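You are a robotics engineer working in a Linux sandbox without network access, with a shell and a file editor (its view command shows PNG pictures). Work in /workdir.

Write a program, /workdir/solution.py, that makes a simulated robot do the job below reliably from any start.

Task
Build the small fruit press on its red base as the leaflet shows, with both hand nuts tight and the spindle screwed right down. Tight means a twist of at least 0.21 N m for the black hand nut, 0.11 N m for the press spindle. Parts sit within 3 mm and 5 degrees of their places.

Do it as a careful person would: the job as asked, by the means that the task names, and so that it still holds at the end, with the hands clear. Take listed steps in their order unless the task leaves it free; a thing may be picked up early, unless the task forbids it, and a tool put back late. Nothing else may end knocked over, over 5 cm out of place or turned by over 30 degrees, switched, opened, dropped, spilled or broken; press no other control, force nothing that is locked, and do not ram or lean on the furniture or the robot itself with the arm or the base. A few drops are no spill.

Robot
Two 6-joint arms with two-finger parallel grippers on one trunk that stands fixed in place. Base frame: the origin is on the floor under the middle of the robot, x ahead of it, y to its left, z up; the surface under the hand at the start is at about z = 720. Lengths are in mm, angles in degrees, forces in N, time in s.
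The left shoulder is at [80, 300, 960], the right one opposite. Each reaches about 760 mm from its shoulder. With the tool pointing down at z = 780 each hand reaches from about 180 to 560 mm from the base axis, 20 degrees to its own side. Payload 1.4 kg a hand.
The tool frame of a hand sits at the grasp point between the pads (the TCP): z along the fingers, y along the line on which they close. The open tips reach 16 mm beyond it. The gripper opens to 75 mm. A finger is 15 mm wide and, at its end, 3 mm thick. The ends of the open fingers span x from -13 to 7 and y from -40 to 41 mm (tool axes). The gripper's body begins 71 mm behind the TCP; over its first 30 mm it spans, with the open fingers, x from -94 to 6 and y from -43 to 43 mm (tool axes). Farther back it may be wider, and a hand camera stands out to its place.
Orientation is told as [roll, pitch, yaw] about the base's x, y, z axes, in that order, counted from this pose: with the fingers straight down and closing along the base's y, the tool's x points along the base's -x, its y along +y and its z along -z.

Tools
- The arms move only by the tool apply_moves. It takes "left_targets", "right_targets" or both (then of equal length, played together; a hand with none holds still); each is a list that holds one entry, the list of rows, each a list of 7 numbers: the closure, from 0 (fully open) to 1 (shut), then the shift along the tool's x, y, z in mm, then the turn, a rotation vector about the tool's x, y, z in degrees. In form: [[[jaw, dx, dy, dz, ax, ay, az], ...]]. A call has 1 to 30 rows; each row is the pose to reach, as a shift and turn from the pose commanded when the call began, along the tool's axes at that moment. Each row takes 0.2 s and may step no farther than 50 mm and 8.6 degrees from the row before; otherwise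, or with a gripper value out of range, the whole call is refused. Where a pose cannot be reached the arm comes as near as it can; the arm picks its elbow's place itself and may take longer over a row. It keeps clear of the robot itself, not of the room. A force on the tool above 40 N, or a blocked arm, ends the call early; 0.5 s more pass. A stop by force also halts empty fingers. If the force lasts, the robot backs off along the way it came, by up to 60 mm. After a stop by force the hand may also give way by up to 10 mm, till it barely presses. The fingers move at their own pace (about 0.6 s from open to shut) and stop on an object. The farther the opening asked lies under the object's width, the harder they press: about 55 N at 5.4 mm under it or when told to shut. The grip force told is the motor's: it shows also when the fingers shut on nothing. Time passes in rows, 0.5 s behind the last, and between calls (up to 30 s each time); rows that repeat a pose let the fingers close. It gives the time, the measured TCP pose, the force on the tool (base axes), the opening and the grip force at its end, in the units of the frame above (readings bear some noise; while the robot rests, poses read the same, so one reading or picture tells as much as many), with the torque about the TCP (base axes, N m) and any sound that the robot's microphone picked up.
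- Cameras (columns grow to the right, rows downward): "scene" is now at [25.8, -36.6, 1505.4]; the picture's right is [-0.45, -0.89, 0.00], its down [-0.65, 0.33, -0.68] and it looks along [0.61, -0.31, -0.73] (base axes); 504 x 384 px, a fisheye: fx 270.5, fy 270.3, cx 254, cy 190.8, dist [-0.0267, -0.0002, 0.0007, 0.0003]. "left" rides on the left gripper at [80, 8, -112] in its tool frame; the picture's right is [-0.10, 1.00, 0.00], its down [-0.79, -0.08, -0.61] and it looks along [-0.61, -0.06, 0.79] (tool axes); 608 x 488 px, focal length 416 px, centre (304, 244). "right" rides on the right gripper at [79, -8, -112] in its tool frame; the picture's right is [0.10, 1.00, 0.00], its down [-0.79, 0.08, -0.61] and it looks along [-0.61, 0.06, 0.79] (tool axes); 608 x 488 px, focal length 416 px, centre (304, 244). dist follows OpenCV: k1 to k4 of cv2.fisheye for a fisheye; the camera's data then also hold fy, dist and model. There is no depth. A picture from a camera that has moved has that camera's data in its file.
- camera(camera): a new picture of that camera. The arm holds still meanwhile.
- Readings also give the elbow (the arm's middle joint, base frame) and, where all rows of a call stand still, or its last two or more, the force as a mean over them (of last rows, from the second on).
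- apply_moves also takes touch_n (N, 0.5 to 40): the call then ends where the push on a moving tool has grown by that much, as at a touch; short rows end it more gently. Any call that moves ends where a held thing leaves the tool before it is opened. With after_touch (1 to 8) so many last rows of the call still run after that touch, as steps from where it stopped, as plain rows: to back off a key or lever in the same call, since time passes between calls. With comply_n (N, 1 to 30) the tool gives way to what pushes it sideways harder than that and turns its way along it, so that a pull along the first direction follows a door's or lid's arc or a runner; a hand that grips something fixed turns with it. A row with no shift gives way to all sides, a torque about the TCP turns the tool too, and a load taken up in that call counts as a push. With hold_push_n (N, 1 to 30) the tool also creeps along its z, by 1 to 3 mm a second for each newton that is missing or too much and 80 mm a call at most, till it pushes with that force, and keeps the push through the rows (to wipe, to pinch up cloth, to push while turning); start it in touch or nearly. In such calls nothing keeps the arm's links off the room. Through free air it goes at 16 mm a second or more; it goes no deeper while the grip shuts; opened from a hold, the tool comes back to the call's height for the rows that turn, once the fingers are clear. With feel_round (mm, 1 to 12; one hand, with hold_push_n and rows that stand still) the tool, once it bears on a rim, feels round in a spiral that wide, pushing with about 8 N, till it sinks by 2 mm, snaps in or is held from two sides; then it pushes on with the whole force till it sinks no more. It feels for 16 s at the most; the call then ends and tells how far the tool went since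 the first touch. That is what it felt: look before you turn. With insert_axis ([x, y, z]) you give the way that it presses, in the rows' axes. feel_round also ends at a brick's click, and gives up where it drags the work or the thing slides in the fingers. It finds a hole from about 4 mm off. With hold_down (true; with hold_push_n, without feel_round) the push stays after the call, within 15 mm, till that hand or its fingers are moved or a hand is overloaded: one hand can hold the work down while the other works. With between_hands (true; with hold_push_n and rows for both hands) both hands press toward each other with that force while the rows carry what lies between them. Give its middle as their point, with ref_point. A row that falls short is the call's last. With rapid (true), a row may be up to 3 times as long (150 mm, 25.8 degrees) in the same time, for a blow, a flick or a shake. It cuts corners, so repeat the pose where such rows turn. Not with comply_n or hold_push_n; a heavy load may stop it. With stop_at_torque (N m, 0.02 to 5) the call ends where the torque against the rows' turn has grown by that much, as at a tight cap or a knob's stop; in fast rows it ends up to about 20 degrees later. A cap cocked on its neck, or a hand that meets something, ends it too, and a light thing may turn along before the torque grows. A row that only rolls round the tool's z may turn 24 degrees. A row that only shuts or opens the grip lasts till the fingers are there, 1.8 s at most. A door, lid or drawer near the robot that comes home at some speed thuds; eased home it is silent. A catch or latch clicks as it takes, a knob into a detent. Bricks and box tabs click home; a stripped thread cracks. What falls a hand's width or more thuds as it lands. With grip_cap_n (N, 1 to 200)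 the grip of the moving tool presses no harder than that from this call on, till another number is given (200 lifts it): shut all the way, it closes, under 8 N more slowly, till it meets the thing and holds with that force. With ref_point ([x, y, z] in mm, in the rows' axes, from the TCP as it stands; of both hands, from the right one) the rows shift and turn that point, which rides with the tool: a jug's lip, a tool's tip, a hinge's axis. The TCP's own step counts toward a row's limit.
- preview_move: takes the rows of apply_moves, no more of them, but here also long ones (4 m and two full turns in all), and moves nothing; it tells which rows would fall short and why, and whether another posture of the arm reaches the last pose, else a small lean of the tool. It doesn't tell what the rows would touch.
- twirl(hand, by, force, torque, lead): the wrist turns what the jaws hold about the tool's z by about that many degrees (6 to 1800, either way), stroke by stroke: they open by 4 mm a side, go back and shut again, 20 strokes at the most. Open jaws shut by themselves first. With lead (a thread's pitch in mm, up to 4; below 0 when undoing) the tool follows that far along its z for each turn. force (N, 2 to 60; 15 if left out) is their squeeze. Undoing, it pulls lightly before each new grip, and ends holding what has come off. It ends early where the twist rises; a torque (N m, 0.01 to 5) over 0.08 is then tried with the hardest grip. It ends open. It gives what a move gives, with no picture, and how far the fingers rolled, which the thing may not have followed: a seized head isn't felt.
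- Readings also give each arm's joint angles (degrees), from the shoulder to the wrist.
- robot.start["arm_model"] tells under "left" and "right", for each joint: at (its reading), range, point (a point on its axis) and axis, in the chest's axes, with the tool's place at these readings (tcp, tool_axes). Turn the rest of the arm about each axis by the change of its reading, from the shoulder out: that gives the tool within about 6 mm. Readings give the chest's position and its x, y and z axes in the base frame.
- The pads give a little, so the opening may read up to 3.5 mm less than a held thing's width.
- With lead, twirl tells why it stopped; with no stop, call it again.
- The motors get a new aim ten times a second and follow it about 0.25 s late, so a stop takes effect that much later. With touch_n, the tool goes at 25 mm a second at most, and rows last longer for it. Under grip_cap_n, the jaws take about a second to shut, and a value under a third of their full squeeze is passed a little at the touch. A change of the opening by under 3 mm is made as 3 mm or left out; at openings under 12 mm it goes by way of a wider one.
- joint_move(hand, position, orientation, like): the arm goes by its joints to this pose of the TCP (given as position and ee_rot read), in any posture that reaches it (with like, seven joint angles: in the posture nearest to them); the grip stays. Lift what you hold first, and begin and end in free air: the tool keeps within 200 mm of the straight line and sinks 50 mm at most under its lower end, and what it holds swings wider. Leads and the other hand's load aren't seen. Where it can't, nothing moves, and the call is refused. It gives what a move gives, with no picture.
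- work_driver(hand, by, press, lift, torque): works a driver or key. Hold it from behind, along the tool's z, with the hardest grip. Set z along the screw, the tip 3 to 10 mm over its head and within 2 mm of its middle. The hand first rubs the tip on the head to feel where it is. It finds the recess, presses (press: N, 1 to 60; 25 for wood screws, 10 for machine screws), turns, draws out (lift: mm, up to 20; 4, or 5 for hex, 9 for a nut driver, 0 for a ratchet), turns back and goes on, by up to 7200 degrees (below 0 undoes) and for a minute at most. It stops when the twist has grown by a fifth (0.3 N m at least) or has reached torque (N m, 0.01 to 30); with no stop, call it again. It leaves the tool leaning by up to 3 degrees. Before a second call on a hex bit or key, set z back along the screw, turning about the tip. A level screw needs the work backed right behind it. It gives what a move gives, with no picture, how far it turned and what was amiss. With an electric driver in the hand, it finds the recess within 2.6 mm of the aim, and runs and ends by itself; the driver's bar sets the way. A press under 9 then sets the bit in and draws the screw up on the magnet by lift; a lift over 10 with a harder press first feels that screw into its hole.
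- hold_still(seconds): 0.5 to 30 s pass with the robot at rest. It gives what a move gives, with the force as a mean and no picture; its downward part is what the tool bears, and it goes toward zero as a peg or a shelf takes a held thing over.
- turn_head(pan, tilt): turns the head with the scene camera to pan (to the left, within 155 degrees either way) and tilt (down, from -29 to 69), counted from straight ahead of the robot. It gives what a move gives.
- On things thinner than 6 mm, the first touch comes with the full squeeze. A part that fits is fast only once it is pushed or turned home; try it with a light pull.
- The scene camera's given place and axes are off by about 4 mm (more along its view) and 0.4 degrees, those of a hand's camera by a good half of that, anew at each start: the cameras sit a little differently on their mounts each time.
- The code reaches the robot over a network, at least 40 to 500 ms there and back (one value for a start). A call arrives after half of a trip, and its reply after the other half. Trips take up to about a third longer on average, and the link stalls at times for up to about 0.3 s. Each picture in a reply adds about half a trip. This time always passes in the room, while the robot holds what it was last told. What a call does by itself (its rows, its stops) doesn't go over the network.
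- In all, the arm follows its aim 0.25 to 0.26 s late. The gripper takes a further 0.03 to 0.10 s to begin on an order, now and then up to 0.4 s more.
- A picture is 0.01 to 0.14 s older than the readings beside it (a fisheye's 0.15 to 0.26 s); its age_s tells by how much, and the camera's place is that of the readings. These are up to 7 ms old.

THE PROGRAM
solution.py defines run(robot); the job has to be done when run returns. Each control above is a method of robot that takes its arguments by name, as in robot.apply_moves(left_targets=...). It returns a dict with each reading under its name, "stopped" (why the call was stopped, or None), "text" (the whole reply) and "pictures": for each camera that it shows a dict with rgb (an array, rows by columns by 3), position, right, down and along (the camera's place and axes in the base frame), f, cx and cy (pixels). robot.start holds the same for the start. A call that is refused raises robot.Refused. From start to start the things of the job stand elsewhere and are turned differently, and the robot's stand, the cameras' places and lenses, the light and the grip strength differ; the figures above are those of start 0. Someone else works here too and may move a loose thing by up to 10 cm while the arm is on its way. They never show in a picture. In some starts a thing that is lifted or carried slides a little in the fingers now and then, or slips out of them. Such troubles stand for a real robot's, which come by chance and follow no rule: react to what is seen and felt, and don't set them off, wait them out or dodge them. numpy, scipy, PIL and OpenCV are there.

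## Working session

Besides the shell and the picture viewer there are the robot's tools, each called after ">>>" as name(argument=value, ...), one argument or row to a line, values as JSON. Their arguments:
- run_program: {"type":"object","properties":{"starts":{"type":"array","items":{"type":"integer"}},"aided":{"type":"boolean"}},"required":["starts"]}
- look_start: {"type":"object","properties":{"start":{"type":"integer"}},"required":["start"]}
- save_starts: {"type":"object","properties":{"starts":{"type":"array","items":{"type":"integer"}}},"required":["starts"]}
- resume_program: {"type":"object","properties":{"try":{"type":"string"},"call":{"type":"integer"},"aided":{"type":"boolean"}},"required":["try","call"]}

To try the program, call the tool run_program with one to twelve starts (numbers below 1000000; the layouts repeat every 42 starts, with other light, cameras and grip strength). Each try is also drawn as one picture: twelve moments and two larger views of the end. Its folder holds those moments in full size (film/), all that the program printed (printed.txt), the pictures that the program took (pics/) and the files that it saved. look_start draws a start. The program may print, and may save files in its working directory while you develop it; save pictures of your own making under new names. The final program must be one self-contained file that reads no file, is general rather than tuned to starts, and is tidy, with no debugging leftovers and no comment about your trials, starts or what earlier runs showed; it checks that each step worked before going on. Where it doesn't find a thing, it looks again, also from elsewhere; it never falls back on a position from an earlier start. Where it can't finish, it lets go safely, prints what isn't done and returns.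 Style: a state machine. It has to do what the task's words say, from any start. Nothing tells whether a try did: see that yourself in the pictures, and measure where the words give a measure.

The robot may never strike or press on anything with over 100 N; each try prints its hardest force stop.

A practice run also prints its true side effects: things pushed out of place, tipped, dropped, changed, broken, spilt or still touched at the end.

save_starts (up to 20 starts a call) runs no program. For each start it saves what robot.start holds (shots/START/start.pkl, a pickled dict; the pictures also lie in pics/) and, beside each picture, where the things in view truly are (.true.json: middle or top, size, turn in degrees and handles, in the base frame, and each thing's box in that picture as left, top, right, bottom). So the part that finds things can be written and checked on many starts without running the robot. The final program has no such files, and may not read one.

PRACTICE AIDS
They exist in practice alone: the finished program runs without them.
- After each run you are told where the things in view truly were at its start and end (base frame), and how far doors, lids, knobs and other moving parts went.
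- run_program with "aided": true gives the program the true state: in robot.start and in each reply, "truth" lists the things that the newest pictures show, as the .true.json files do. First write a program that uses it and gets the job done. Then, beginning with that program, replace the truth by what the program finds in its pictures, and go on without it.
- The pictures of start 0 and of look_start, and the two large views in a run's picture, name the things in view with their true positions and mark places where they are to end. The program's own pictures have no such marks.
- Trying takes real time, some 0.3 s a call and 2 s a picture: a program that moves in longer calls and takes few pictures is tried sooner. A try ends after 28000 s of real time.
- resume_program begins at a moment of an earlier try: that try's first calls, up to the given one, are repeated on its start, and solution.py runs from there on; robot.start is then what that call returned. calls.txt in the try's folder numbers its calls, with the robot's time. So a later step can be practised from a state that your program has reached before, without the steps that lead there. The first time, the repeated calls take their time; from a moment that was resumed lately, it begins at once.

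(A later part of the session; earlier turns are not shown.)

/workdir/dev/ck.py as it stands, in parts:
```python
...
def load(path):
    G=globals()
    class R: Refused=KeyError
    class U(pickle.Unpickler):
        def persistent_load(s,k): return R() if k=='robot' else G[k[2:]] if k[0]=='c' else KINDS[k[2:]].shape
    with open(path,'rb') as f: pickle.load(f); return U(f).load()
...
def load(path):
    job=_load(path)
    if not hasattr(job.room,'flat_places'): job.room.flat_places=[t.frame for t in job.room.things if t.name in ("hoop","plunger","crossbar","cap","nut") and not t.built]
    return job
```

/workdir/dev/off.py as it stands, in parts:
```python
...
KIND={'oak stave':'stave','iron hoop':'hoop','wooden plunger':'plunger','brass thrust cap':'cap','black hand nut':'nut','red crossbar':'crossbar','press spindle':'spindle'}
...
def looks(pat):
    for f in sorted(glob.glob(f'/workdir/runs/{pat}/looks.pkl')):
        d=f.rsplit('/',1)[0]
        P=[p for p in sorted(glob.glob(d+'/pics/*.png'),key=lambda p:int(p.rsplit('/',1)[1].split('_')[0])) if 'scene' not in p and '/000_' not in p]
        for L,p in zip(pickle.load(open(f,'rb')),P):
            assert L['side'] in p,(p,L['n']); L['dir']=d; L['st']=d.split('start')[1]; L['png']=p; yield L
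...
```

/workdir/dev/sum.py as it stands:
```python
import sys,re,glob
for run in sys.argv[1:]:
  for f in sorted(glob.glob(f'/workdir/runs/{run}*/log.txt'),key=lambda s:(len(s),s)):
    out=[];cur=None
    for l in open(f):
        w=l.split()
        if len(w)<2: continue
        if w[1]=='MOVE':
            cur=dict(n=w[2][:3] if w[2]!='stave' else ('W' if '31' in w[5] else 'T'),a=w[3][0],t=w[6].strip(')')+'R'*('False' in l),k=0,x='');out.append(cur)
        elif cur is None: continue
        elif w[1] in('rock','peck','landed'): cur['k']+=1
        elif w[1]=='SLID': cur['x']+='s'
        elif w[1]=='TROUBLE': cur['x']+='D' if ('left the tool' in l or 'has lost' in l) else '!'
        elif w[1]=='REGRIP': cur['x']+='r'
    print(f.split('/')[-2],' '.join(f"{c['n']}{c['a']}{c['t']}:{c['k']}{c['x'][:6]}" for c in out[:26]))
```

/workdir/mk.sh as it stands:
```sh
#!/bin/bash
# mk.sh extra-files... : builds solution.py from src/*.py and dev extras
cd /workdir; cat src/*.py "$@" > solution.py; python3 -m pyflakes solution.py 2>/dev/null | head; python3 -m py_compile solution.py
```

```bash
cd /workdir && grep -n -B22 -A12 -m1 "TROUBLE" runs/035_start38/log.txt | grep -v -e '-> f' | cut -c1-170; grep -n -B12 -A8 -m1 -E "TROUBLE" runs/035_start22/log.txt | grep -v -e '-> f' | cut -c1-170; grep -h -B4 "SLID" runs/035_start*/log.txt | grep -E "load|HELD" | cut -c1-150
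```

```text
270-445   base right [ 0.07 -0.03 -0.31 -0.    0.08  0.05] [127] [0.88]
271-445   hover [-2.73  0.26 36.88 -0.28  0.06  0.35]
272-445 STATE fit t 330.3 call 146
273-449   start [-0.44 -5.7  30.02 -4.77  0.1  -0.06]
274-454    creep [-0.47  8.66 20.69] [-2.6 -2.3 -0.7]
275-454   rock 0 [-0.47  8.66 20.69 -2.91  0.39 -0.42] [-2.6 -2.3 -0.7]
276-461   HELD [0.99 1.51 0.98] 0 est 0.26 op 11.0
277-462   load stave [ 1.41 -0.09  1.41  0.01  0.43 -0.17] [58] [0.92] op 11.0
279-467   start [-0.26 -5.05 30.66 -4.75  0.09 -0.13]
280-470    creep [ 0.77  5.11 20.89] [-0.2 -0.7  0.7]
281-472    creep [ 2.17 12.24 21.06] [-3.4 -2.4  1.6]
282-472   rock 1 [ 2.17 12.24 21.06 -4.27 -0.37 -0.43] [-3.4 -2.4  1.6]
283-479   HELD [0.33 0.65 0.43] 0 est 0.14 op 11.0
284-479   load stave [ 1.37 -0.1   1.27 -0.04  0.68 -0.13] [57] [0.92] op 11.0
286-482   start [ 0.83 -6.23 29.54 -5.    0.18 -0.36]
287-486    creep [ 2.03  8.72 20.44] [-1.5 -1.4  0.6]
288-486   rock 2 [ 2.03  8.72 20.44 -2.82  0.   -0.79] [-1.5 -1.4  0.6]
289-492   HELD [ 1.19 -0.17  0.35] 0 est 0.3 op 11.0
290-492   load stave [ 1.29 -0.11  1.15 -0.08  0.73 -0.12] [58] [0.97] op 11.0
292:493 TROUBLE the stave does not go in
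293-493 STATE recover t 369.9 call 172
294-497    creep [-0.9   8.1  42.67] [ 1.4  0.3 -0.8]
295-497 STATE regrip t 375.4 call 175
296-497 REGRIP
297-499   route 11 4.78 [13.12 28.  ]
298-505   HELD [1.09 1.56 0.98] 1 est 0.39 op 11.0
299-505   load stave [ 1.2  -0.18  0.8  -0.11  0.48 -0.03] [59] [0.95] op 11.0
301-506   base right [0. 0. 0. 0. 0. 0.] [0] [0.]
302-506   hover [ 0.57  4.71 28.37  0.56 -0.15  0.14]
303-512    creep [-3.5  -7.83 -1.79] [-0.6 -0.9  2. ]
304-514    creep [-1.05 -3.5  -2.6 ] [-0.5  0.5  3.1]
587-844 MOVE hoop right 6.91 (16, 15) [ 390.47 -392.56  720.06] 0.0 [474.66 -66.62 828.7 ] final
588-844 STATE fetch t 666.0 call 371
589-844   route 6 2.98 [ 5.94 45.  ]
590-850   route 3 1.39 [45. 45.]
591-853   fit hoop [ 1.44  0.47 -0.12 -0.01 -0.15 -0.  ] [103] [0.92]
593-855   fit hoop [ 0.45 -0.4  -0.2  -0.09  0.05  0.  ] [72] [0.91]
595-857   grasp err [ 0.75 -0.56 -0.44 -0.05  0.41 -0.08]
596-858   opening 15.9
597-860   TEXT 381 stopped in row 9 (right hand): the held thing left the tool; the commanded pose is now the measured one
598-860 STOP stopped in row 9 (right hand): the held thing left the tool; the commanded pose is now the measured one []
599:860 TROUBLE the right arm was stopped: stopped in row 9 (right hand): the held thing left the tool; the commanded pose is now the measured one
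600-860 STATE recover t 687.7 call 381
601-862   route 1 3.99 [45. 45.]
602-864 STATE survey t 695.0 call 385
603-866   route 1 8.07 [45. 45.]
604-868   base right [ 0.35 -0.03  0.99 -0.08 -0.08  0.04] [61] [0.98]
605-869   route 1 26.25 [45. 45.]
606-871   base right [ 0.12 -0.28 -0.38  0.01  0.1  -0.07] [121] [0.98]
607-872   route 1 26.25 [45. 45.]
1513   HELD [-2.52  0.1   1.17] 1 est 0.3 op 30.6
1517   load nut [ 3.03 -0.01  0.43  0.03  0.34 -0.01] [52] [0.84] op 30.6
1670   HELD [-4.22 -1.23  1.62] 1 est 0.3 op 30.6
1672   load nut [ 3.14 -0.05  0.8   0.05  0.04 -0.01] [49] [0.83] op 30.6
439   HELD [ 1.88 -1.67  0.64] 0 est 0.07 op 30.0
442   load stave [ 0.46  0.08  1.14 -0.1   4.86  0.05] [51] [0.86] op 30.0
458   HELD [-0.65  1.92  0.94] 5 est 0.3 op 30.0
461   load stave [ 0.26 -0.11 -0.62  0.1  -4.4  -0.06] [53] [0.9] op 30.0
1414   HELD [ 0.09 -0.4  -1.62] 2 est 0.4 op 28.7
1421   load nut [ 1.28  0.09  2.52 -0.03 -4.2   0.01] [49] [0.86] op 28.7
770   HELD [-1.22 -0.43  0.97] 1 est 0.16 op 10.9
771   load stave [-0.38  0.12  3.22  0.26  0.39 -0.  ] [74] [0.93] op 10.9
376   HELD [5.59 1.19 0.68] 0 est 0.07 op 10.8
376   load stave [-1.13  0.28  0.08  0.35 -3.   -0.02] [66] [0.99] op 10.8
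594   HELD [ 0.07 -0.42 -9.19] 2 est 0.14 op 29.7
595   load stave [ 5.9  -0.25  8.33  0.18  0.06 -0.09] [57] [0.98] op 29.7
```

```bash
cd /workdir && ./mk.sh dev/devlog.py dev/j1.py && rm -rf dev/src_035 && cp -r src dev/src_037
```

```text
(no output)
```

>>> run_program(
  starts=[70,73,79,80,62,64,66,69],
  aided=true,
)

```text
start 70: the program ran to its end; ended at 1657 s after 876 calls; force stops 0; side effects: none; picture: runs/037_start70/film.png
truly, at the start (base frame, mm): brass thrust cap middle [318.0, 240.0, 733.0], turned -92.0 degrees; oak stave middle [396.0, 111.0, 778.0], turned 3.0 degrees; oak stave middle [439.0, 113.0, 778.0], turned 3.0 degrees; iron hoop middle [428.0, -391.0, 730.0], turned -93.0 degrees; oak stave middle [482.0, 115.0, 778.0], turned 3.0 degrees; oak stave middle [525.0, 117.0, 778.0], turned 3.0 degrees; wooden plunger middle [691.0, -329.0, 789.0], turned -70.0 degrees; oak stave middle [394.0, -230.0, 778.0], turned -3.0 degrees; oak stave middle [437.0, -233.0, 778.0], turned -3.0 degrees; oak stave middle [568.0, 120.0, 778.0], turned 3.0 degrees; oak stave middle [480.0, -235.0, 778.0], turned -3.0 degrees; oak stave middle [523.0, -238.0, 778.0], turned -3.0 degrees; oak stave middle [351.0, -228.0, 778.0], turned -3.0 degrees; red crossbar middle [315.0, 31.0, 729.0], turned -83.0 degrees; black hand nut middle [378.0, 227.0, 736.0], turned -92.0 degrees; black hand nut middle [437.0, 249.0, 736.0], turned -92.0 degrees
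truly, at the end (base frame, mm): oak stave middle [527.0, -21.0, 796.0], turned 36.0 degrees; iron hoop middle [475.0, -58.0, 838.0], turned -50.0 degrees; oak stave middle [423.0, -95.0, 796.0], turned 36.0 degrees; oak stave middle [424.0, -21.0, 796.0], turned -36.0 degrees; wooden plunger middle [473.0, -60.0, 815.0], turned -25.0 degrees; oak stave middle [526.0, -96.0, 796.0], turned -36.0 degrees; oak stave middle [411.0, -58.0, 796.0], turned 0.0 degrees; oak stave middle [495.0, -119.0, 796.0], turned -72.0 degrees; red crossbar middle [474.0, -59.0, 904.0], turned -90.0 degrees; black hand nut middle [475.0, -163.0, 923.0], turned -117.0 degrees; black hand nut middle [475.0, 47.0, 923.0], turned -96.0 degrees; press spindle middle [474.0, -59.0, 928.0], turned -93.0 degrees; stem thermometer middle [398.0, -614.0, 762.0], turned -90.0 degrees; yellow heater middle [388.0, -532.0, 742.0], turned -90.0 degrees; incubator parts board middle [388.0, -602.0, 743.0], turned -90.0 degrees; blue filler stopper middle [356.0, -682.0, 736.0], turned -90.0 degrees
The press is built.
left 0 troubles 0

start 73: the program ran to its end; ended at 1157 s after 607 calls; force stops 0; side effects: none; picture: runs/037_start73/film.png
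truly, at the start (base frame, mm): brass thrust cap middle [318.0, 237.0, 733.0], turned -90.0 degrees; oak stave middle [363.0, 120.0, 778.0], turned 8.0 degrees; oak stave middle [406.0, 126.0, 778.0], turned 8.0 degrees; iron hoop middle [424.0, -372.0, 730.0], turned -87.0 degrees; oak stave middle [448.0, 132.0, 778.0], turned 8.0 degrees; oak stave middle [491.0, 138.0, 778.0], turned 8.0 degrees; wooden plunger middle [599.0, -361.0, 789.0], turned -91.0 degrees; oak stave middle [410.0, -239.0, 778.0], turned -1.0 degrees; oak stave middle [453.0, -240.0, 778.0], turned -1.0 degrees; oak stave middle [534.0, 144.0, 778.0], turned 8.0 degrees; oak stave middle [496.0, -241.0, 778.0], turned -1.0 degrees; oak stave middle [539.0, -242.0, 778.0], turned -1.0 degrees; oak stave middle [367.0, -239.0, 778.0], turned -1.0 degrees; red crossbar middle [327.0, -53.0, 729.0], turned -94.0 degrees; black hand nut middle [378.0, 225.0, 736.0], turned -90.0 degrees; black hand nut middle [436.0, 249.0, 736.0], turned -90.0 degrees
truly, at the end (base frame, mm): brass thrust cap middle [474.0, -59.0, 883.0], turned -120.0 degrees; oak stave middle [424.0, -21.0, 796.0], turned -36.0 degrees; oak stave middle [526.0, -96.0, 796.0], turned -36.0 degrees; iron hoop middle [476.0, -57.0, 838.0], turned -44.0 degrees; oak stave middle [423.0, -96.0, 796.0], turned 36.0 degrees; wooden plunger middle [474.0, -59.0, 815.0], turned -49.0 degrees; oak stave middle [527.0, -20.0, 796.0], turned 36.0 degrees; oak stave middle [455.0, -119.0, 796.0], turned 72.0 degrees; oak stave middle [411.0, -58.0, 796.0], turned 1.0 degrees; oak stave middle [539.0, -58.0, 796.0], turned 0.0 degrees; oak stave middle [495.0, 3.0, 796.0], turned 72.0 degrees; oak stave middle [494.0, -118.0,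 796.0], turned -72.0 degrees; red crossbar middle [475.0, -59.0, 904.0], turned -90.0 degrees; black hand nut middle [378.0, 225.0, 736.0], turned -90.0 degrees; black hand nut middle [475.0, 47.0, 932.0], turned -144.0 degrees; press spindle middle [507.0, 236.0, 763.0], turned -90.0 degrees
Not done: nut, nut, spindle
Last troubles: the nut is not on its thread; the nut is not on its thread; the nut is not on its thread
left 3 troubles 8

start 79: the program ran to its end; ended at 1908 s after 920 calls; force stops 0; side effects: none; picture: runs/037_start79/film.png
truly, at the start (base frame, mm): brass thrust cap middle [471.0, 254.0, 733.0], turned -91.0 degrees; oak stave middle [373.0, 129.0, 778.0], turned 5.0 degrees; oak stave middle [415.0, 133.0, 778.0], turned 5.0 degrees; iron hoop middle [375.0, -378.0, 730.0], turned -76.0 degrees; oak stave middle [458.0, 136.0, 778.0], turned 5.0 degrees; oak stave middle [501.0, 140.0, 778.0], turned 5.0 degrees; wooden plunger middle [558.0, -357.0, 789.0], turned -69.0 degrees; oak stave middle [433.0, -230.0, 778.0], turned -1.0 degrees; oak stave middle [476.0, -231.0, 778.0], turned -1.0 degrees; oak stave middle [544.0, 143.0, 778.0], turned 5.0 degrees; oak stave middle [519.0, -232.0, 778.0], turned -1.0 degrees; oak stave middle [562.0, -233.0, 778.0], turned -1.0 degrees; oak stave middle [390.0, -229.0, 778.0], turned -1.0 degrees; red crossbar middle [322.0, -117.0, 729.0], turned -96.0 degrees; black hand nut middle [531.0, 241.0, 736.0], turned -91.0 degrees; black hand nut middle [589.0, 265.0, 736.0], turned -91.0 degrees
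truly, at the end (base frame, mm): oak stave middle [527.0, -96.0, 796.0], turned -36.0 degrees; iron hoop middle [473.0, -60.0, 838.0], turned -31.0 degrees; oak stave middle [423.0, -96.0, 796.0], turned 36.0 degrees; oak stave middle [411.0, -58.0, 796.0], turned 0.0 degrees; wooden plunger middle [472.0, -58.0, 815.0], turned -27.0 degrees; oak stave middle [526.0, -21.0, 796.0], turned 36.0 degrees; oak stave middle [495.0, -119.0, 796.0], turned -72.0 degrees; oak stave middle [422.0, -20.0, 796.0], turned -36.0 degrees; red crossbar middle [474.0, -59.0, 904.0], turned -90.0 degrees; black hand nut middle [475.0, 47.0, 923.0], turned -117.0 degrees; black hand nut middle [475.0, -163.0, 923.0], turned -151.0 degrees; press spindle middle [474.0, -59.0, 928.0], turned -95.0 degrees; stem thermometer middle [398.0, -614.0, 762.0], turned -90.0 degrees; yellow heater middle [388.0, -532.0, 742.0], turned -90.0 degrees; incubator parts board middle [388.0, -602.0, 743.0], turned -90.0 degrees; blue filler stopper middle [356.0, -682.0, 736.0], turned -90.0 degrees
The press is built.
left 0 troubles 0

start 80: the program ran to its end; ended at 1997 s after 932 calls; force stops 0; side effects: none; picture: runs/037_start80/film.png
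truly, at the start (base frame, mm): brass thrust cap middle [383.0, 244.0, 733.0], turned -91.0 degrees; oak stave middle [339.0, 152.0, 778.0], turned -5.0 degrees; oak stave middle [382.0, 148.0, 778.0], turned -5.0 degrees; iron hoop middle [415.0, -379.0, 730.0], turned -77.0 degrees; oak stave middle [425.0, 144.0, 778.0], turned -5.0 degrees; oak stave middle [467.0, 141.0, 778.0], turned -5.0 degrees; wooden plunger middle [657.0, -334.0, 789.0], turned -68.0 degrees; oak stave middle [394.0, -232.0, 778.0], turned 2.0 degrees; oak stave middle [437.0, -231.0, 778.0], turned 2.0 degrees; oak stave middle [510.0, 137.0, 778.0], turned -5.0 degrees; oak stave middle [480.0, -229.0, 778.0], turned 2.0 degrees; oak stave middle [523.0, -228.0, 778.0], turned 2.0 degrees; oak stave middle [351.0, -234.0, 778.0], turned 2.0 degrees; red crossbar middle [300.0, -54.0, 729.0], turned -91.0 degrees; black hand nut middle [443.0, 231.0, 736.0], turned -91.0 degrees; black hand nut middle [501.0, 253.0, 736.0], turned -91.0 degrees
truly, at the end (base frame, mm): oak stave middle [423.0, -20.0, 796.0], turned -36.0 degrees; iron hoop middle [474.0, -58.0, 838.0], turned -36.0 degrees; oak stave middle [527.0, -95.0, 796.0], turned -36.0 degrees; oak stave middle [423.0, -96.0, 796.0], turned 36.0 degrees; wooden plunger middle [474.0, -55.0, 815.0], turned -38.0 degrees; oak stave middle [527.0, -20.0, 796.0], turned 36.0 degrees; oak stave middle [495.0, -119.0, 796.0], turned 108.0 degrees; oak stave middle [411.0, -58.0, 796.0], turned 0.0 degrees; red crossbar middle [474.0, -59.0, 904.0], turned -90.0 degrees; black hand nut middle [475.0, -163.0, 923.0], turned 140.0 degrees; black hand nut middle [475.0, 47.0, 923.0], turned -170.0 degrees; press spindle middle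 [474.0, -59.0, 928.0], turned -91.0 degrees; stem thermometer middle [398.0, -614.0, 762.0], turned -90.0 degrees; yellow heater middle [388.0, -532.0, 742.0], turned -90.0 degrees; incubator parts board middle [388.0, -602.0, 743.0], turned -90.0 degrees; blue filler stopper middle [356.0, -682.0, 736.0], turned -90.0 degrees
The press is built.
left 0 troubles 2

start 62: the program ran to its end; ended at 1689 s after 864 calls; force stops 0; side effects: none; picture: runs/037_start62/film.png
truly, at the start (base frame, mm): brass thrust cap middle [298.0, 236.0, 733.0], turned -90.0 degrees; oak stave middle [379.0, 135.0, 778.0], turned -1.0 degrees; oak stave middle [422.0, 134.0, 778.0], turned -1.0 degrees; iron hoop middle [370.0, -380.0, 730.0], turned -91.0 degrees; oak stave middle [465.0, 134.0, 778.0], turned -1.0 degrees; oak stave middle [508.0, 133.0, 778.0], turned -1.0 degrees; wooden plunger middle [629.0, -363.0, 789.0], turned -105.0 degrees; oak stave middle [447.0, -239.0, 778.0], turned 5.0 degrees; oak stave middle [490.0, -235.0, 778.0], turned 5.0 degrees; oak stave middle [551.0, 132.0, 778.0], turned -1.0 degrees; oak stave middle [533.0, -232.0, 778.0], turned 5.0 degrees; oak stave middle [576.0, -228.0, 778.0], turned 5.0 degrees; oak stave middle [405.0, -242.0, 778.0], turned 5.0 degrees; red crossbar middle [303.0, 17.0, 729.0], turned -94.0 degrees; black hand nut middle [358.0, 224.0, 736.0], turned -90.0 degrees; black hand nut middle [416.0, 248.0, 736.0], turned -90.0 degrees
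truly, at the end (base frame, mm): oak stave middle [527.0, -96.0, 796.0], turned -35.0 degrees; iron hoop middle [476.0, -58.0, 838.0], turned -46.0 degrees; oak stave middle [423.0, -96.0, 796.0], turned 36.0 degrees; oak stave middle [423.0, -21.0, 796.0], turned -36.0 degrees; wooden plunger middle [473.0, -60.0, 815.0], turned -62.0 degrees; oak stave middle [527.0, -21.0, 796.0], turned 36.0 degrees; oak stave middle [411.0, -58.0, 796.0], turned 0.0 degrees; oak stave middle [494.0, -119.0, 796.0], turned -72.0 degrees; red crossbar middle [474.0, -59.0, 904.0], turned -90.0 degrees; black hand nut middle [475.0, -163.0, 923.0], turned -123.0 degrees; black hand nut middle [475.0, 47.0, 923.0], turned -96.0 degrees; press spindle middle [474.0, -59.0, 928.0], turned -80.0 degrees; stem thermometer middle [398.0, -614.0, 762.0], turned -90.0 degrees; yellow heater middle [388.0, -532.0, 742.0], turned -90.0 degrees; incubator parts board middle [388.0, -602.0, 743.0], turned -90.0 degrees; blue filler stopper middle [356.0, -682.0, 736.0], turned -90.0 degrees
The press is built.
left 0 troubles 0

start 64: the program ran to its end; ended at 1913 s after 977 calls; force stops 0; side effects: none; picture: runs/037_start64/film.png
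truly, at the start (base frame, mm): brass thrust cap middle [416.0, 228.0, 733.0], turned -88.0 degrees; oak stave middle [381.0, 131.0, 778.0], turned -2.0 degrees; oak stave middle [424.0, 129.0, 778.0], turned -2.0 degrees; iron hoop middle [393.0, -385.0, 730.0], turned -95.0 degrees; oak stave middle [467.0, 128.0, 778.0], turned -2.0 degrees; oak stave middle [510.0, 126.0, 778.0], turned -2.0 degrees; wooden plunger middle [564.0, -365.0, 789.0], turned -113.0 degrees; oak stave middle [432.0, -236.0, 778.0], turned 0.0 degrees; oak stave middle [475.0, -236.0, 778.0], turned 0.0 degrees; oak stave middle [553.0, 124.0, 778.0], turned -2.0 degrees; oak stave middle [518.0, -236.0, 778.0], turned 0.0 degrees; oak stave middle [561.0, -236.0, 778.0], turned 0.0 degrees; oak stave middle [389.0, -236.0, 778.0], turned 0.0 degrees; red crossbar middle [324.0, -78.0, 729.0], turned -94.0 degrees; black hand nut middle [476.0, 218.0, 736.0], turned -88.0 degrees; black hand nut middle [533.0, 245.0, 736.0], turned -88.0 degrees
truly, at the end (base frame, mm): brass thrust cap middle [473.0, -56.0, 883.0], turned -118.0 degrees; oak stave middle [527.0, -96.0, 796.0], turned -36.0 degrees; iron hoop middle [474.0, -57.0, 838.0], turned -114.0 degrees; oak stave middle [423.0, -96.0, 796.0], turned 36.0 degrees; oak stave middle [422.0, -20.0, 796.0], turned -36.0 degrees; wooden plunger middle [472.0, -56.0, 815.0], turned -70.0 degrees; oak stave middle [526.0, -21.0, 796.0], turned 36.0 degrees; oak stave middle [455.0, -119.0, 796.0], turned 72.0 degrees; oak stave middle [411.0, -58.0, 796.0], turned 0.0 degrees; oak stave middle [539.0, -58.0, 796.0], turned 0.0 degrees; oak stave middle [495.0, -119.0, 796.0], turned -72.0 degrees; red crossbar middle [474.0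, -59.0, 904.0], turned -90.0 degrees; black hand nut middle [475.0, -163.0, 923.0], turned -150.0 degrees; black hand nut middle [475.0, 47.0, 923.0], turned -93.0 degrees; press spindle middle [474.0, -59.0, 928.0], turned 152.0 degrees; stem thermometer middle [398.0, -614.0, 762.0], turned -90.0 degrees
The press is built.
left 0 troubles 2

start 66: the program ran to its end; ended at 1832 s after 867 calls; force stops 0; side effects: none; picture: runs/037_start66/film.png
truly, at the start (base frame, mm): brass thrust cap middle [483.0, 249.0, 733.0], turned -98.0 degrees; oak stave middle [395.0, 107.0, 778.0], turned 1.0 degrees; oak stave middle [438.0, 107.0, 778.0], turned 1.0 degrees; iron hoop middle [415.0, -375.0, 730.0], turned -92.0 degrees; oak stave middle [481.0, 108.0, 778.0], turned 1.0 degrees; oak stave middle [524.0, 109.0, 778.0], turned 1.0 degrees; oak stave middle [474.0, -239.0, 778.0], turned 7.0 degrees; oak stave middle [516.0, -233.0, 778.0], turned 7.0 degrees; oak stave middle [567.0, 109.0, 778.0], turned 1.0 degrees; oak stave middle [559.0, -228.0, 778.0], turned 7.0 degrees; oak stave middle [602.0, -222.0, 778.0], turned 7.0 degrees; oak stave middle [431.0, -244.0, 778.0], turned 7.0 degrees; red crossbar middle [315.0, 6.0, 729.0], turned -98.0 degrees; black hand nut middle [540.0, 228.0, 736.0], turned -98.0 degrees; black hand nut middle [601.0, 243.0, 736.0], turned -98.0 degrees; press spindle middle [670.0, 221.0, 763.0], turned -98.0 degrees
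truly, at the end (base frame, mm): oak stave middle [527.0, -95.0, 796.0], turned -36.0 degrees; oak stave middle [527.0, -21.0, 796.0], turned 36.0 degrees; iron hoop middle [474.0, -59.0, 838.0], turned -49.0 degrees; oak stave middle [423.0, -95.0, 796.0], turned 36.0 degrees; oak stave middle [423.0, -21.0, 796.0], turned -36.0 degrees; wooden plunger middle [472.0, -56.0, 815.0], turned -46.0 degrees; oak stave middle [411.0, -58.0, 796.0], turned 0.0 degrees; oak stave middle [495.0, -119.0, 796.0], turned 108.0 degrees; red crossbar middle [475.0, -59.0, 904.0], turned -90.0 degrees; black hand nut middle [475.0, 47.0, 923.0], turned -125.0 degrees; black hand nut middle [475.0, -163.0, 923.0], turned -109.0 degrees; press spindle middle [475.0, -59.0, 928.0], turned -97.0 degrees; stem thermometer middle [398.0, -614.0, 762.0], turned -90.0 degrees; yellow heater middle [388.0, -532.0, 742.0], turned -90.0 degrees; incubator parts board middle [388.0, -602.0, 743.0], turned -90.0 degrees; blue filler stopper middle [356.0, -682.0, 736.0], turned -90.0 degrees
The press is built.
left 0 troubles 0

start 69: the program ran to its end; ended at 1908 s after 901 calls; force stops 0; side effects: none; picture: runs/037_start69/film.png
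truly, at the start (base frame, mm): brass thrust cap middle [447.0, 246.0, 733.0], turned -94.0 degrees; oak stave middle [405.0, 125.0, 778.0], turned 4.0 degrees; oak stave middle [448.0, 128.0, 778.0], turned 4.0 degrees; iron hoop middle [403.0, -380.0, 730.0], turned -98.0 degrees; oak stave middle [491.0, 131.0, 778.0], turned 4.0 degrees; oak stave middle [534.0, 134.0, 778.0], turned 4.0 degrees; wooden plunger middle [648.0, -370.0, 789.0], turned -104.0 degrees; oak stave middle [416.0, -237.0, 778.0], turned 0.0 degrees; oak stave middle [459.0, -237.0, 778.0], turned 0.0 degrees; oak stave middle [577.0, 136.0, 778.0], turned 4.0 degrees; oak stave middle [502.0, -236.0, 778.0], turned 0.0 degrees; oak stave middle [545.0, -236.0, 778.0], turned 0.0 degrees; oak stave middle [373.0, -237.0, 778.0], turned 0.0 degrees; red crossbar middle [340.0, -66.0, 729.0], turned -93.0 degrees; black hand nut middle [506.0, 230.0, 736.0], turned -94.0 degrees; black hand nut middle [566.0, 250.0, 736.0], turned -94.0 degrees
truly, at the end (base frame, mm): oak stave middle [527.0, -20.0, 796.0], turned 36.0 degrees; iron hoop middle [476.0, -58.0, 838.0], turned -54.0 degrees; oak stave middle [424.0, -95.0, 796.0], turned 36.0 degrees; oak stave middle [423.0, -20.0, 796.0], turned -36.0 degrees; wooden plunger middle [472.0, -57.0, 815.0], turned -62.0 degrees; oak stave middle [527.0, -96.0, 796.0], turned -36.0 degrees; oak stave middle [411.0, -58.0, 796.0], turned 0.0 degrees; oak stave middle [495.0, -119.0, 796.0], turned -72.0 degrees; red crossbar middle [475.0, -59.0, 904.0], turned -90.0 degrees; black hand nut middle [475.0, -163.0, 923.0], turned 141.0 degrees; black hand nut middle [475.0, 47.0, 923.0], turned -106.0 degrees; press spindle middle [475.0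, -59.0, 928.0], turned -92.0 degrees; stem thermometer middle [398.0, -614.0, 762.0], turned -90.0 degrees; yellow heater middle [388.0, -532.0, 742.0], turned -90.0 degrees; incubator parts board middle [388.0, -602.0, 743.0], turned -90.0 degrees; blue filler stopper middle [356.0, -682.0, 736.0], turned -90.0 degrees
The press is built.
left 0 troubles 2
```

```bash
cd /workdir/dev; python3 sum.py 037 | cut -c1-250; cat > q9.py <<'EOF'
from off import *
for f in sorted(glob.glob(f'/workdir/runs/{sys.argv[1]}/looks.pkl')):
    L=pickle.load(open(f,'rb')); out=[]; last={}
    for l in L:
        for t in l['truth']:
            k=KIND.get(t['name'])
            if k in('plunger','cap','hoop') and abs(t['centre'][0]-475)<9 and abs(t['centre'][1]+58)<9 and t['centre'][2]<{'plunger':817,'cap':885,'hoop':840}[k]:
                c=(t['centre'][0]-475,t['centre'][1]+58)
                if last.get(k)!=c: last[k]=c; out.append('%s%d(%s):%g,%g'%(k[0],l['n'],(l['load'] or '-')[:3],*c))
    print(f.split('/')[-2],' '.join(out))
EOF
python3 q9.py '03[57]*'; grep -h "CHECK \(plunger\|hoop\|cap\)" ../runs/037*/log.txt | cut -c1-90; sed -n '/def make_plunger/,/def make_bar/p' ../src/c_parts.py
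```

```text
037_start62 Wr30:1 Wr35:1 Wr40:1 Wr5:1 Wl25:1 Wr30:1 Wr30:1 Tr10:1s Wl20:1 Tl30:1 hoor15:2 plur30:1s capr30:1 cror25:1 nutl25:1 nutr35:1 spil45:1s
037_start64 Wr30:1 Wr35:1 Tr40:1 Wr10:1 Wl25:1 Wr30:1 Wr30:1 Tr10:1 Wl20:1 Tl25:1 hoor15:0! hoor15:1 plur20:1 capl30:5 cror35:1 nutl25:1 nutl0:0 nutr20:1 spil45:1ssrs spil45:0! spil300R:1
037_start66 Wr35:1 Wr30:1 Wr0:1 Wr5:1 Wl25:1 Wr30:1 Wr30:1 Tr10:1 Wl20:1 Tl30:1 hoor15:1 plur25:1 capl30:1 cror25:1 nutl20:2s nutl15:0 nutr15:1 spil40:1s
037_start69 Wr30:1 Wr30:1 Wr40:1 Wr5:1 Wl30:1 Wr30:1 Wr30:1 Tr10:1 Wl20:1 Tl30:1s hoor15:1 plur35:1 capl30:1 cror30:1 nutl25:1 nutl0:0 nutr30:0! nutr30:0! nutr35:1 spil45:1
037_start70 Wr35:1 Wr30:1 Wr40:0ssr Wr40:1 Wr5:1 Wl25:1 Wr30:1 Wr30:1 Tr10:1 Wl20:1 Tl25:1 hoor15:1 plur40:1 capr35:1 cror25:1 nutl25:1 nutr35:1 spil45:1
037_start73 Wr30:1 Wr35:1 Tl40:0srs Wr40:1 Wr5:1 Wl30:1s Wr30:1 Wr30:1 Tr10:1s Tr25:1 Tl35:1 hoor15:2 plur25:1 capr35:1s cror35:2 nutl30:1s!!!!!
037_start79 Wr30:1 Wr35:1 Tr40:1 Wr10:1 Wl25:1 Wr35:1 Wr35:2 Wl45:1 Tr20:1 Tl25:1 hoor15:3 plur25:1 capl30:1 cror35:2 nutl25:1 nutl15:0 nutr20:1 spil45:2ss
037_start80 Wr30:1 Wl40:1 Tr40:3!r Tr40:1 Wr5:1 Wl25:1 Wr30:1 Wr30:1 Tr10:1 Tr25:1 Tl25:1 hoor15:1 plur35:1 capl30:1 cror35:1 nutl25:2 nutl0:0 nutr20:0! nutr20:1 spil45:1s
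035_start20 h391(-):0,-1 p419(-):-1,-2 c445(-):-3,-3 p445(-):-2,-2
035_start21 h403(-):0,1 p431(-):-2,-1 c462(-):-2,-1 p462(-):-2,0
035_start22 h440(-):-1,0 p468(-):-1,-2 c493(-):-3,2 p493(-):-2,1
035_start28 h402(-):-1,-2 p427(-):0,0 c487(-):-2,-1 p487(-):-3,-1
035_start31 h392(-):1,2 p419(-):-2,-2 c444(-):-2,-1 p444(-):-2,-1
035_start37 h421(-):0,-1 p448(-):-1,-3 c477(-):0,-2 p477(-):-1,-1
035_start38 h450(-):-2,-1 p477(-):-3,-1 c503(-):-4,-1 p503(-):-3,0
035_start39 h405(-):1,1 p433(-):0,1 c456(-):-2,0 p456(-):-3,-1
037_start62 h420(-):1,0 p450(-):0,-2 c476(-):-2,-2 p476(-):-2,-2
037_start64 h409(-):-1,1 p439(-):-1,-1 p481(cap):-1,-2 c491(-):-2,2 p491(-):-3,2
037_start66 h378(-):-1,-1 p403(-):-1,-1 c427(-):-3,1 p427(-):-3,2
037_start69 h380(-):-1,0 p404(-):1,-1 c429(-):-2,0 p429(-):-3,1 h694(nut):1,0
037_start70 h438(-):0,0 p463(-):-1,-1 c489(-):-2,-2 p489(-):-2,-2
037_start73 h454(-):1,1 p481(-):-2,-1 c503(-):-1,-1 p503(-):-1,-1
037_start79 h442(-):-2,-2 p471(-):-3,-1 c496(-):-2,0 p496(-):-3,0
037_start80 h431(-):-1,0 p456(-):1,0 c483(-):-1,3 p483(-):-1,3
828 CHECK hoop [ 1.25 -0.32 -1.1  -0.07  0.01 -0.  ] [72] [0.89]
881 CHECK plunger [-1.33 -1.83  0.3   0.   -0.25 -0.  ] [89] [0.89]
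924 CHECK cap [-0.98  1.47 -0.31 -0.14  0.27  0.  ] [47] [0.92]
836 CHECK hoop [-0.03  1.08 -0.93  0.16 -0.06 -0.  ] [70] [0.89]
887 CHECK plunger [-1.86 -0.13 -0.21  0.09 -0.13 -0.  ] [109] [0.93]
971 CHECK cap [-0.81  1.5  -1.54 -0.22 -0.14 -0.  ] [46] [0.88]
823 CHECK hoop [-1.37 -0.41 -0.86 -0.05  0.01 -0.  ] [64] [0.86]
877 CHECK plunger [-2.12 -0.55  1.07 -0.05 -0.17 -0.  ] [92] [0.93]
924 CHECK cap [-1.61  0.09 -0.68 -0.17 -0.03 -0.  ] [54] [0.96]
806 CHECK hoop [ 0.07  0.21 -1.33 -0.17  0.15 -0.  ] [52] [0.87]
856 CHECK plunger [-0.25 -1.02  0.57  0.14  0.24 -0.  ] [72] [0.87]
904 CHECK cap [-1.83 -0.94 -0.86 -0.22  0.31  0.  ] [49] [0.91]
858 CHECK hoop [ 0.8   0.26 -1.06 -0.05  0.05 -0.  ] [70] [0.85]
910 CHECK plunger [-1.17  0.06  0.52  0.09 -0.42 -0.  ] [60] [0.85]
946 CHECK cap [-0.96 -0.24 -0.5   0.21  0.41  0.  ] [51] [0.93]
975 CHECK hoop [ 1.5   0.56 -1.01 -0.08  0.14 -0.  ] [64] [0.84]
1022 CHECK plunger [-2.04  0.85  0.45  0.04 -0.27  0.  ] [85] [0.86]
1056 CHECK cap [-1.18 -1.07  1.2   0.19 -2.93  0.  ] [37] [0.67]
1059 CHECK cap [-0.36 -0.26 -0.32  0.44  0.22 -0.  ] [44] [0.81]
884 CHECK hoop [-1.25  0.03 -1.49 -0.18  0.25 -0.  ] [55] [0.89]
937 CHECK plunger [-2.78  0.91  0.06  0.02 -0.08 -0.  ] [93] [0.94]
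978 CHECK cap [-0.18  0.98  0.04 -0.18  0.27  0.  ] [47] [0.92]
921 CHECK hoop [-0.1   0.25 -1.45 -0.13  0.12  0.  ] [41] [0.84]
962 CHECK plunger [ 0.06 -0.22  0.59 -0.18 -0.05  0.  ] [57] [0.8]
1009 CHECK cap [-1.82 -0.16 -0.99 -0.26  0.11 -0.  ] [55] [0.98]
def make_plunger():
    shape = Shape()
    for radius, z, count in ((52, 2.5, 40), (52, 15.6, 40), (50, 17.7, 40), (13.9, 17.7, 16), (13.9, STEM_TOP, 20),
                             (6.2, STEM_TOP, 12), (4.8, 139, 12)):
        shape.circle((0, 0, z), radius, ANY, count)
    shape.outline((0, 0, 18), (0, 0, STEM_TOP), 13.9, ANY, 24)
    shape.outline((0, 0, STEM_TOP), (0, 0, 137.5), 6.2, ANY, 3)
    shape.drum(0, 0, 52, 0, 15.6)
    shape.drum(0, 0, 13.9, 15.6, STEM_TOP)
    shape.drum(0, 0, 6.2, STEM_TOP, 137.5)
    return shape


def make_cap():
    shape = Shape()
    shape.circle((0, 0, 0), 15, ANY, 32)
    shape.circle((0, 0, 0), 6.8, ANY, 20)
    shape.circle((0, 0, 14), 14.1, ANY, 32)
    shape.outline((0, 0, 0), (0, 0, 13), 15, ANY, 5)
    shape.drum(0, 0, 15, 0, 13.2)
    return shape


def make_bar():
```

```bash
cd /workdir && grep -n -B42 -A22 -m1 "TROUBLE" runs/037_start73/log.txt | cut -c1-170
```

```text
770-1131   base right [ 0.8   0.05 -0.02 -0.01  0.1   0.01] [5] [0.62]
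771-1131   fit crossbar [-1.7  -0.65 -1.56 -0.07  0.14  0.25] [75] [0.93]
772-      -> f078
773-1131 CHECK crossbar [-1.7  -0.65 -1.56 -0.07  0.14  0.25] [75] [0.93]
774-1131 STATE tick_off t 1038.4 call 538
775-1131 CHECKPOINT s3 call 538 t 1038.4
776-1131 STATE choose t 1038.4 call 538
777-1132 MOVE nut left 14.22 (32, 30) [435.2  249.39 726.16] 0.0 [474.91  47.31 913.  ] final
778-1132 STATE fetch t 1038.4 call 538
779-1132   route 1 24.71 [45. 45.]
780-1141   route 22 2.71 [45. 45.]
781-1145   fit nut [ 0.77  0.49 -1.05  0.07 -0.03  0.  ] [65] [0.79]
782-      -> f079
783-1148   fit nut [ 0.21  0.38 -0.9   0.01 -0.05  0.  ] [66] [0.79]
784-      -> f080
785-1150   grasp err [-0.84  0.1   0.37 -0.14 -0.24 -0.08]
786-1152   opening 30.4
787-1156 STATE bring t 1063.9 call 549
788-1156   route 2 7.94 [30.57 25.76]
789-1161   HELD [-7.34 -1.64 -2.04] 1 est 1.55 op 30.4
790-1163   load nut [ 3.39 -0.41  3.24  0.03 -0.4  -0.01] [48] [0.69] op 30.4
791-      -> f081
792-1163 SLID
793-1163   base left [ 0.16 -0.1  -0.84  0.07 -0.09  0.16] [ 3 72] [0.3  0.85]
794-1163   hover [ 2.07 -4.59 39.59 -0.94 -1.48 -0.01]
795-1163   route 1 8.2 [45.  26.8]
796-1172   base right [-1.01  0.29 -0.02 -0.05 -0.17 -0.05] [ 2 37] [0.18 0.74]
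797-1172   route 1 7.14 [22.55 45.  ]
798-1178 STATE fit t 1080.6 call 554
799-1186    creep [-0.85  0.82  4.18] [ 0.6 -1.8  2.1]
800-1188    creep [-0.68  1.12  4.14] [ 1.8 -2.1  3.1]
801-1188   landed [0. 0.] [-0.68  1.12  4.14 -0.02 -0.07 -0.2 ] [ 1.8 -2.1  3.1]
802-1193    creep [-0.06 -0.45  3.79] [-2.8  0.2 -4.1]
803-1195    creep [-0.11 -0.51  4.28] [-1.7  0.1 -4.6]
804-1195   turned 3.34 pulled [-0.11 -0.51  4.28 -0.27 -0.12  0.14] [-1.7  0.1 -4.6]
805-1195 STATE let_go t 1095.1 call 563
806-1199 STATE screw_nut t 1100.0 call 566
807-1200 SCREW left 35 90 1.72
808-1202   route 1 4.89 [33.42 13.54]
809-1204   base left [ 0.88  1.31  0.25  0.17 -0.04  0.02] [ 50 145] [0.91 0.94]
810-1204   gauge nut [-0.11  0.33 -0.46 -0.  ] [31] [0.36] h 3.37
811-      -> f082
812:1204 TROUBLE the nut is not on its thread
813-1204 STATE recover t 1104.5 call 569
814-1206 STATE screw_nut t 1107.4 call 571
815-1207 SCREW left 35 90 1.72
816-1208   route 1 4.93 [18.72 13.72]
817-1210   base left [ 0.74  1.62  0.36  0.2  -0.01  0.01] [ 49 140] [0.86 0.93]
818-1210   gauge nut [ 0.09  0.   -0.8   0.  ] [28] [0.33] h 3.03
819-      -> f083
820-1210 TROUBLE the nut is not on its thread
821-1210 STATE recover t 1110.7 call 574
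822-1212 STATE screw_nut t 1113.6 call 576
823-1213 SCREW left 35 90 1.72
824-1214   route 1 4.93 [17.14 13.72]
825-1216   base left [ 0.83  1.57  0.14  0.14 -0.08  0.  ] [ 50 144] [0.86 0.94]
826-1216   gauge nut [ 0.34 -0.78 -0.25  0.  ] [35] [0.41] h 3.58
827-      -> f084
828-1216 TROUBLE the nut is not on its thread
829-1216 STATE recover t 1116.9 call 579
830-1218 STATE screw_nut t 1119.9 call 581
831-1218 SCREW left 35 90 1.72
832-1220   route 1 4.93 [15.76 13.72]
833-1222   base left [ 1.16  1.2   0.12  0.15  0.03 -0.03] [ 55 143] [0.89 0.93]
834-1222   gauge nut [ 0.09 -0.38 -0.25 -0.  ] [36] [0.42] h 3.58
```

```bash
cd /workdir && python3 dev/fs.py 2 0.6 037_73:81,82,80,84; grep -h "gauge nut" runs/037*/log.txt | awk '{print $(NF-2)}' | tr -d '[]' | sort -n | awk '{a[NR]=$1} END{print NR, a[1],a[int(NR*.1)],a[int(NR*.2)],a[int(NR*.5)]}'; for s in 62 64 66 69 70 79 80; do grep -h "gauge nut" runs/037_start$s/log.txt | sed 's/.*\] \[\(.*\)\] \[\(.*\)\] h \(.*\)/\2:\3/' | tr '\n' ' '; echo; done; sed -n '/def make_nut/,/def make_spindle/p' src/c_parts.py
```

```text
92 0.33 0.69 0.76 0.8
0.8:8.57 0.76:6.97 0.75:5.17 0.78:3.19 0.83:1.17 0.88:0.12 0.81:10.14 0.84:7.93 0.84:5.52 0.84:3.2 0.85:1.2 0.84:1.59 
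0.83:9.0 0.76:7.22 0.75:5.22 0.8:3.16 0.89:1.4 0.88:0.0 0.83:9.47 0.77:7.79 0.77:5.67 0.77:3.62 0.8:1.69 0.83:0.63 
0.86:9.12 0.76:7.04 0.8:5.18 0.79:3.13 0.81:0.95 0.85:0.05 0.78:9.21 0.77:7.64 0.81:5.37 0.86:3.04 0.8:1.01 0.8:1.0 
0.76:8.54 0.75:7.0 0.8:4.93 0.8:3.27 0.81:0.98 0.88:0.08 0.83:9.71 0.81:7.77 0.85:5.61 0.84:3.33 0.83:1.08 0.88:1.06 
0.78:8.73 0.78:7.15 0.8:5.41 0.76:3.2 0.87:1.35 0.87:0.14 0.88:10.13 0.84:7.99 0.82:5.59 0.79:3.41 0.83:0.86 0.83:1.32 
0.87:9.08 0.83:7.48 0.77:5.27 0.8:3.35 0.83:1.57 0.84:0.15 0.78:9.51 0.74:7.73 0.75:5.68 0.73:3.91 0.69:1.84 0.81:0.93 
0.76:9.2 0.75:7.46 0.76:5.49 0.83:3.55 0.77:1.36 0.81:0.12 0.83:9.76 0.84:8.02 0.82:5.8 0.8:3.86 0.78:2.0 0.89:1.15 
def make_nut():
    shape = Shape()
    shape.circle((0, 0, 6), 16, ANY, 32)
    shape.circle((0, 0, 20), 15.9, ANY, 32)
    shape.circle((0, 0, 20), 5.1, ANY, 16)
    shape.circle((0, 0, 0), 5.1, ANY, 16)
    shape.circle((0, 0, 0), 11, ANY, 24)
    shape.outline((0, 0, 6), (0, 0, 20), 16, DARKER, 5)
    shape.drum(0, 0, 16, 6, 20)
    shape.drum(0, 0, 11, 0, 6)
    return shape


def make_spindle():
```

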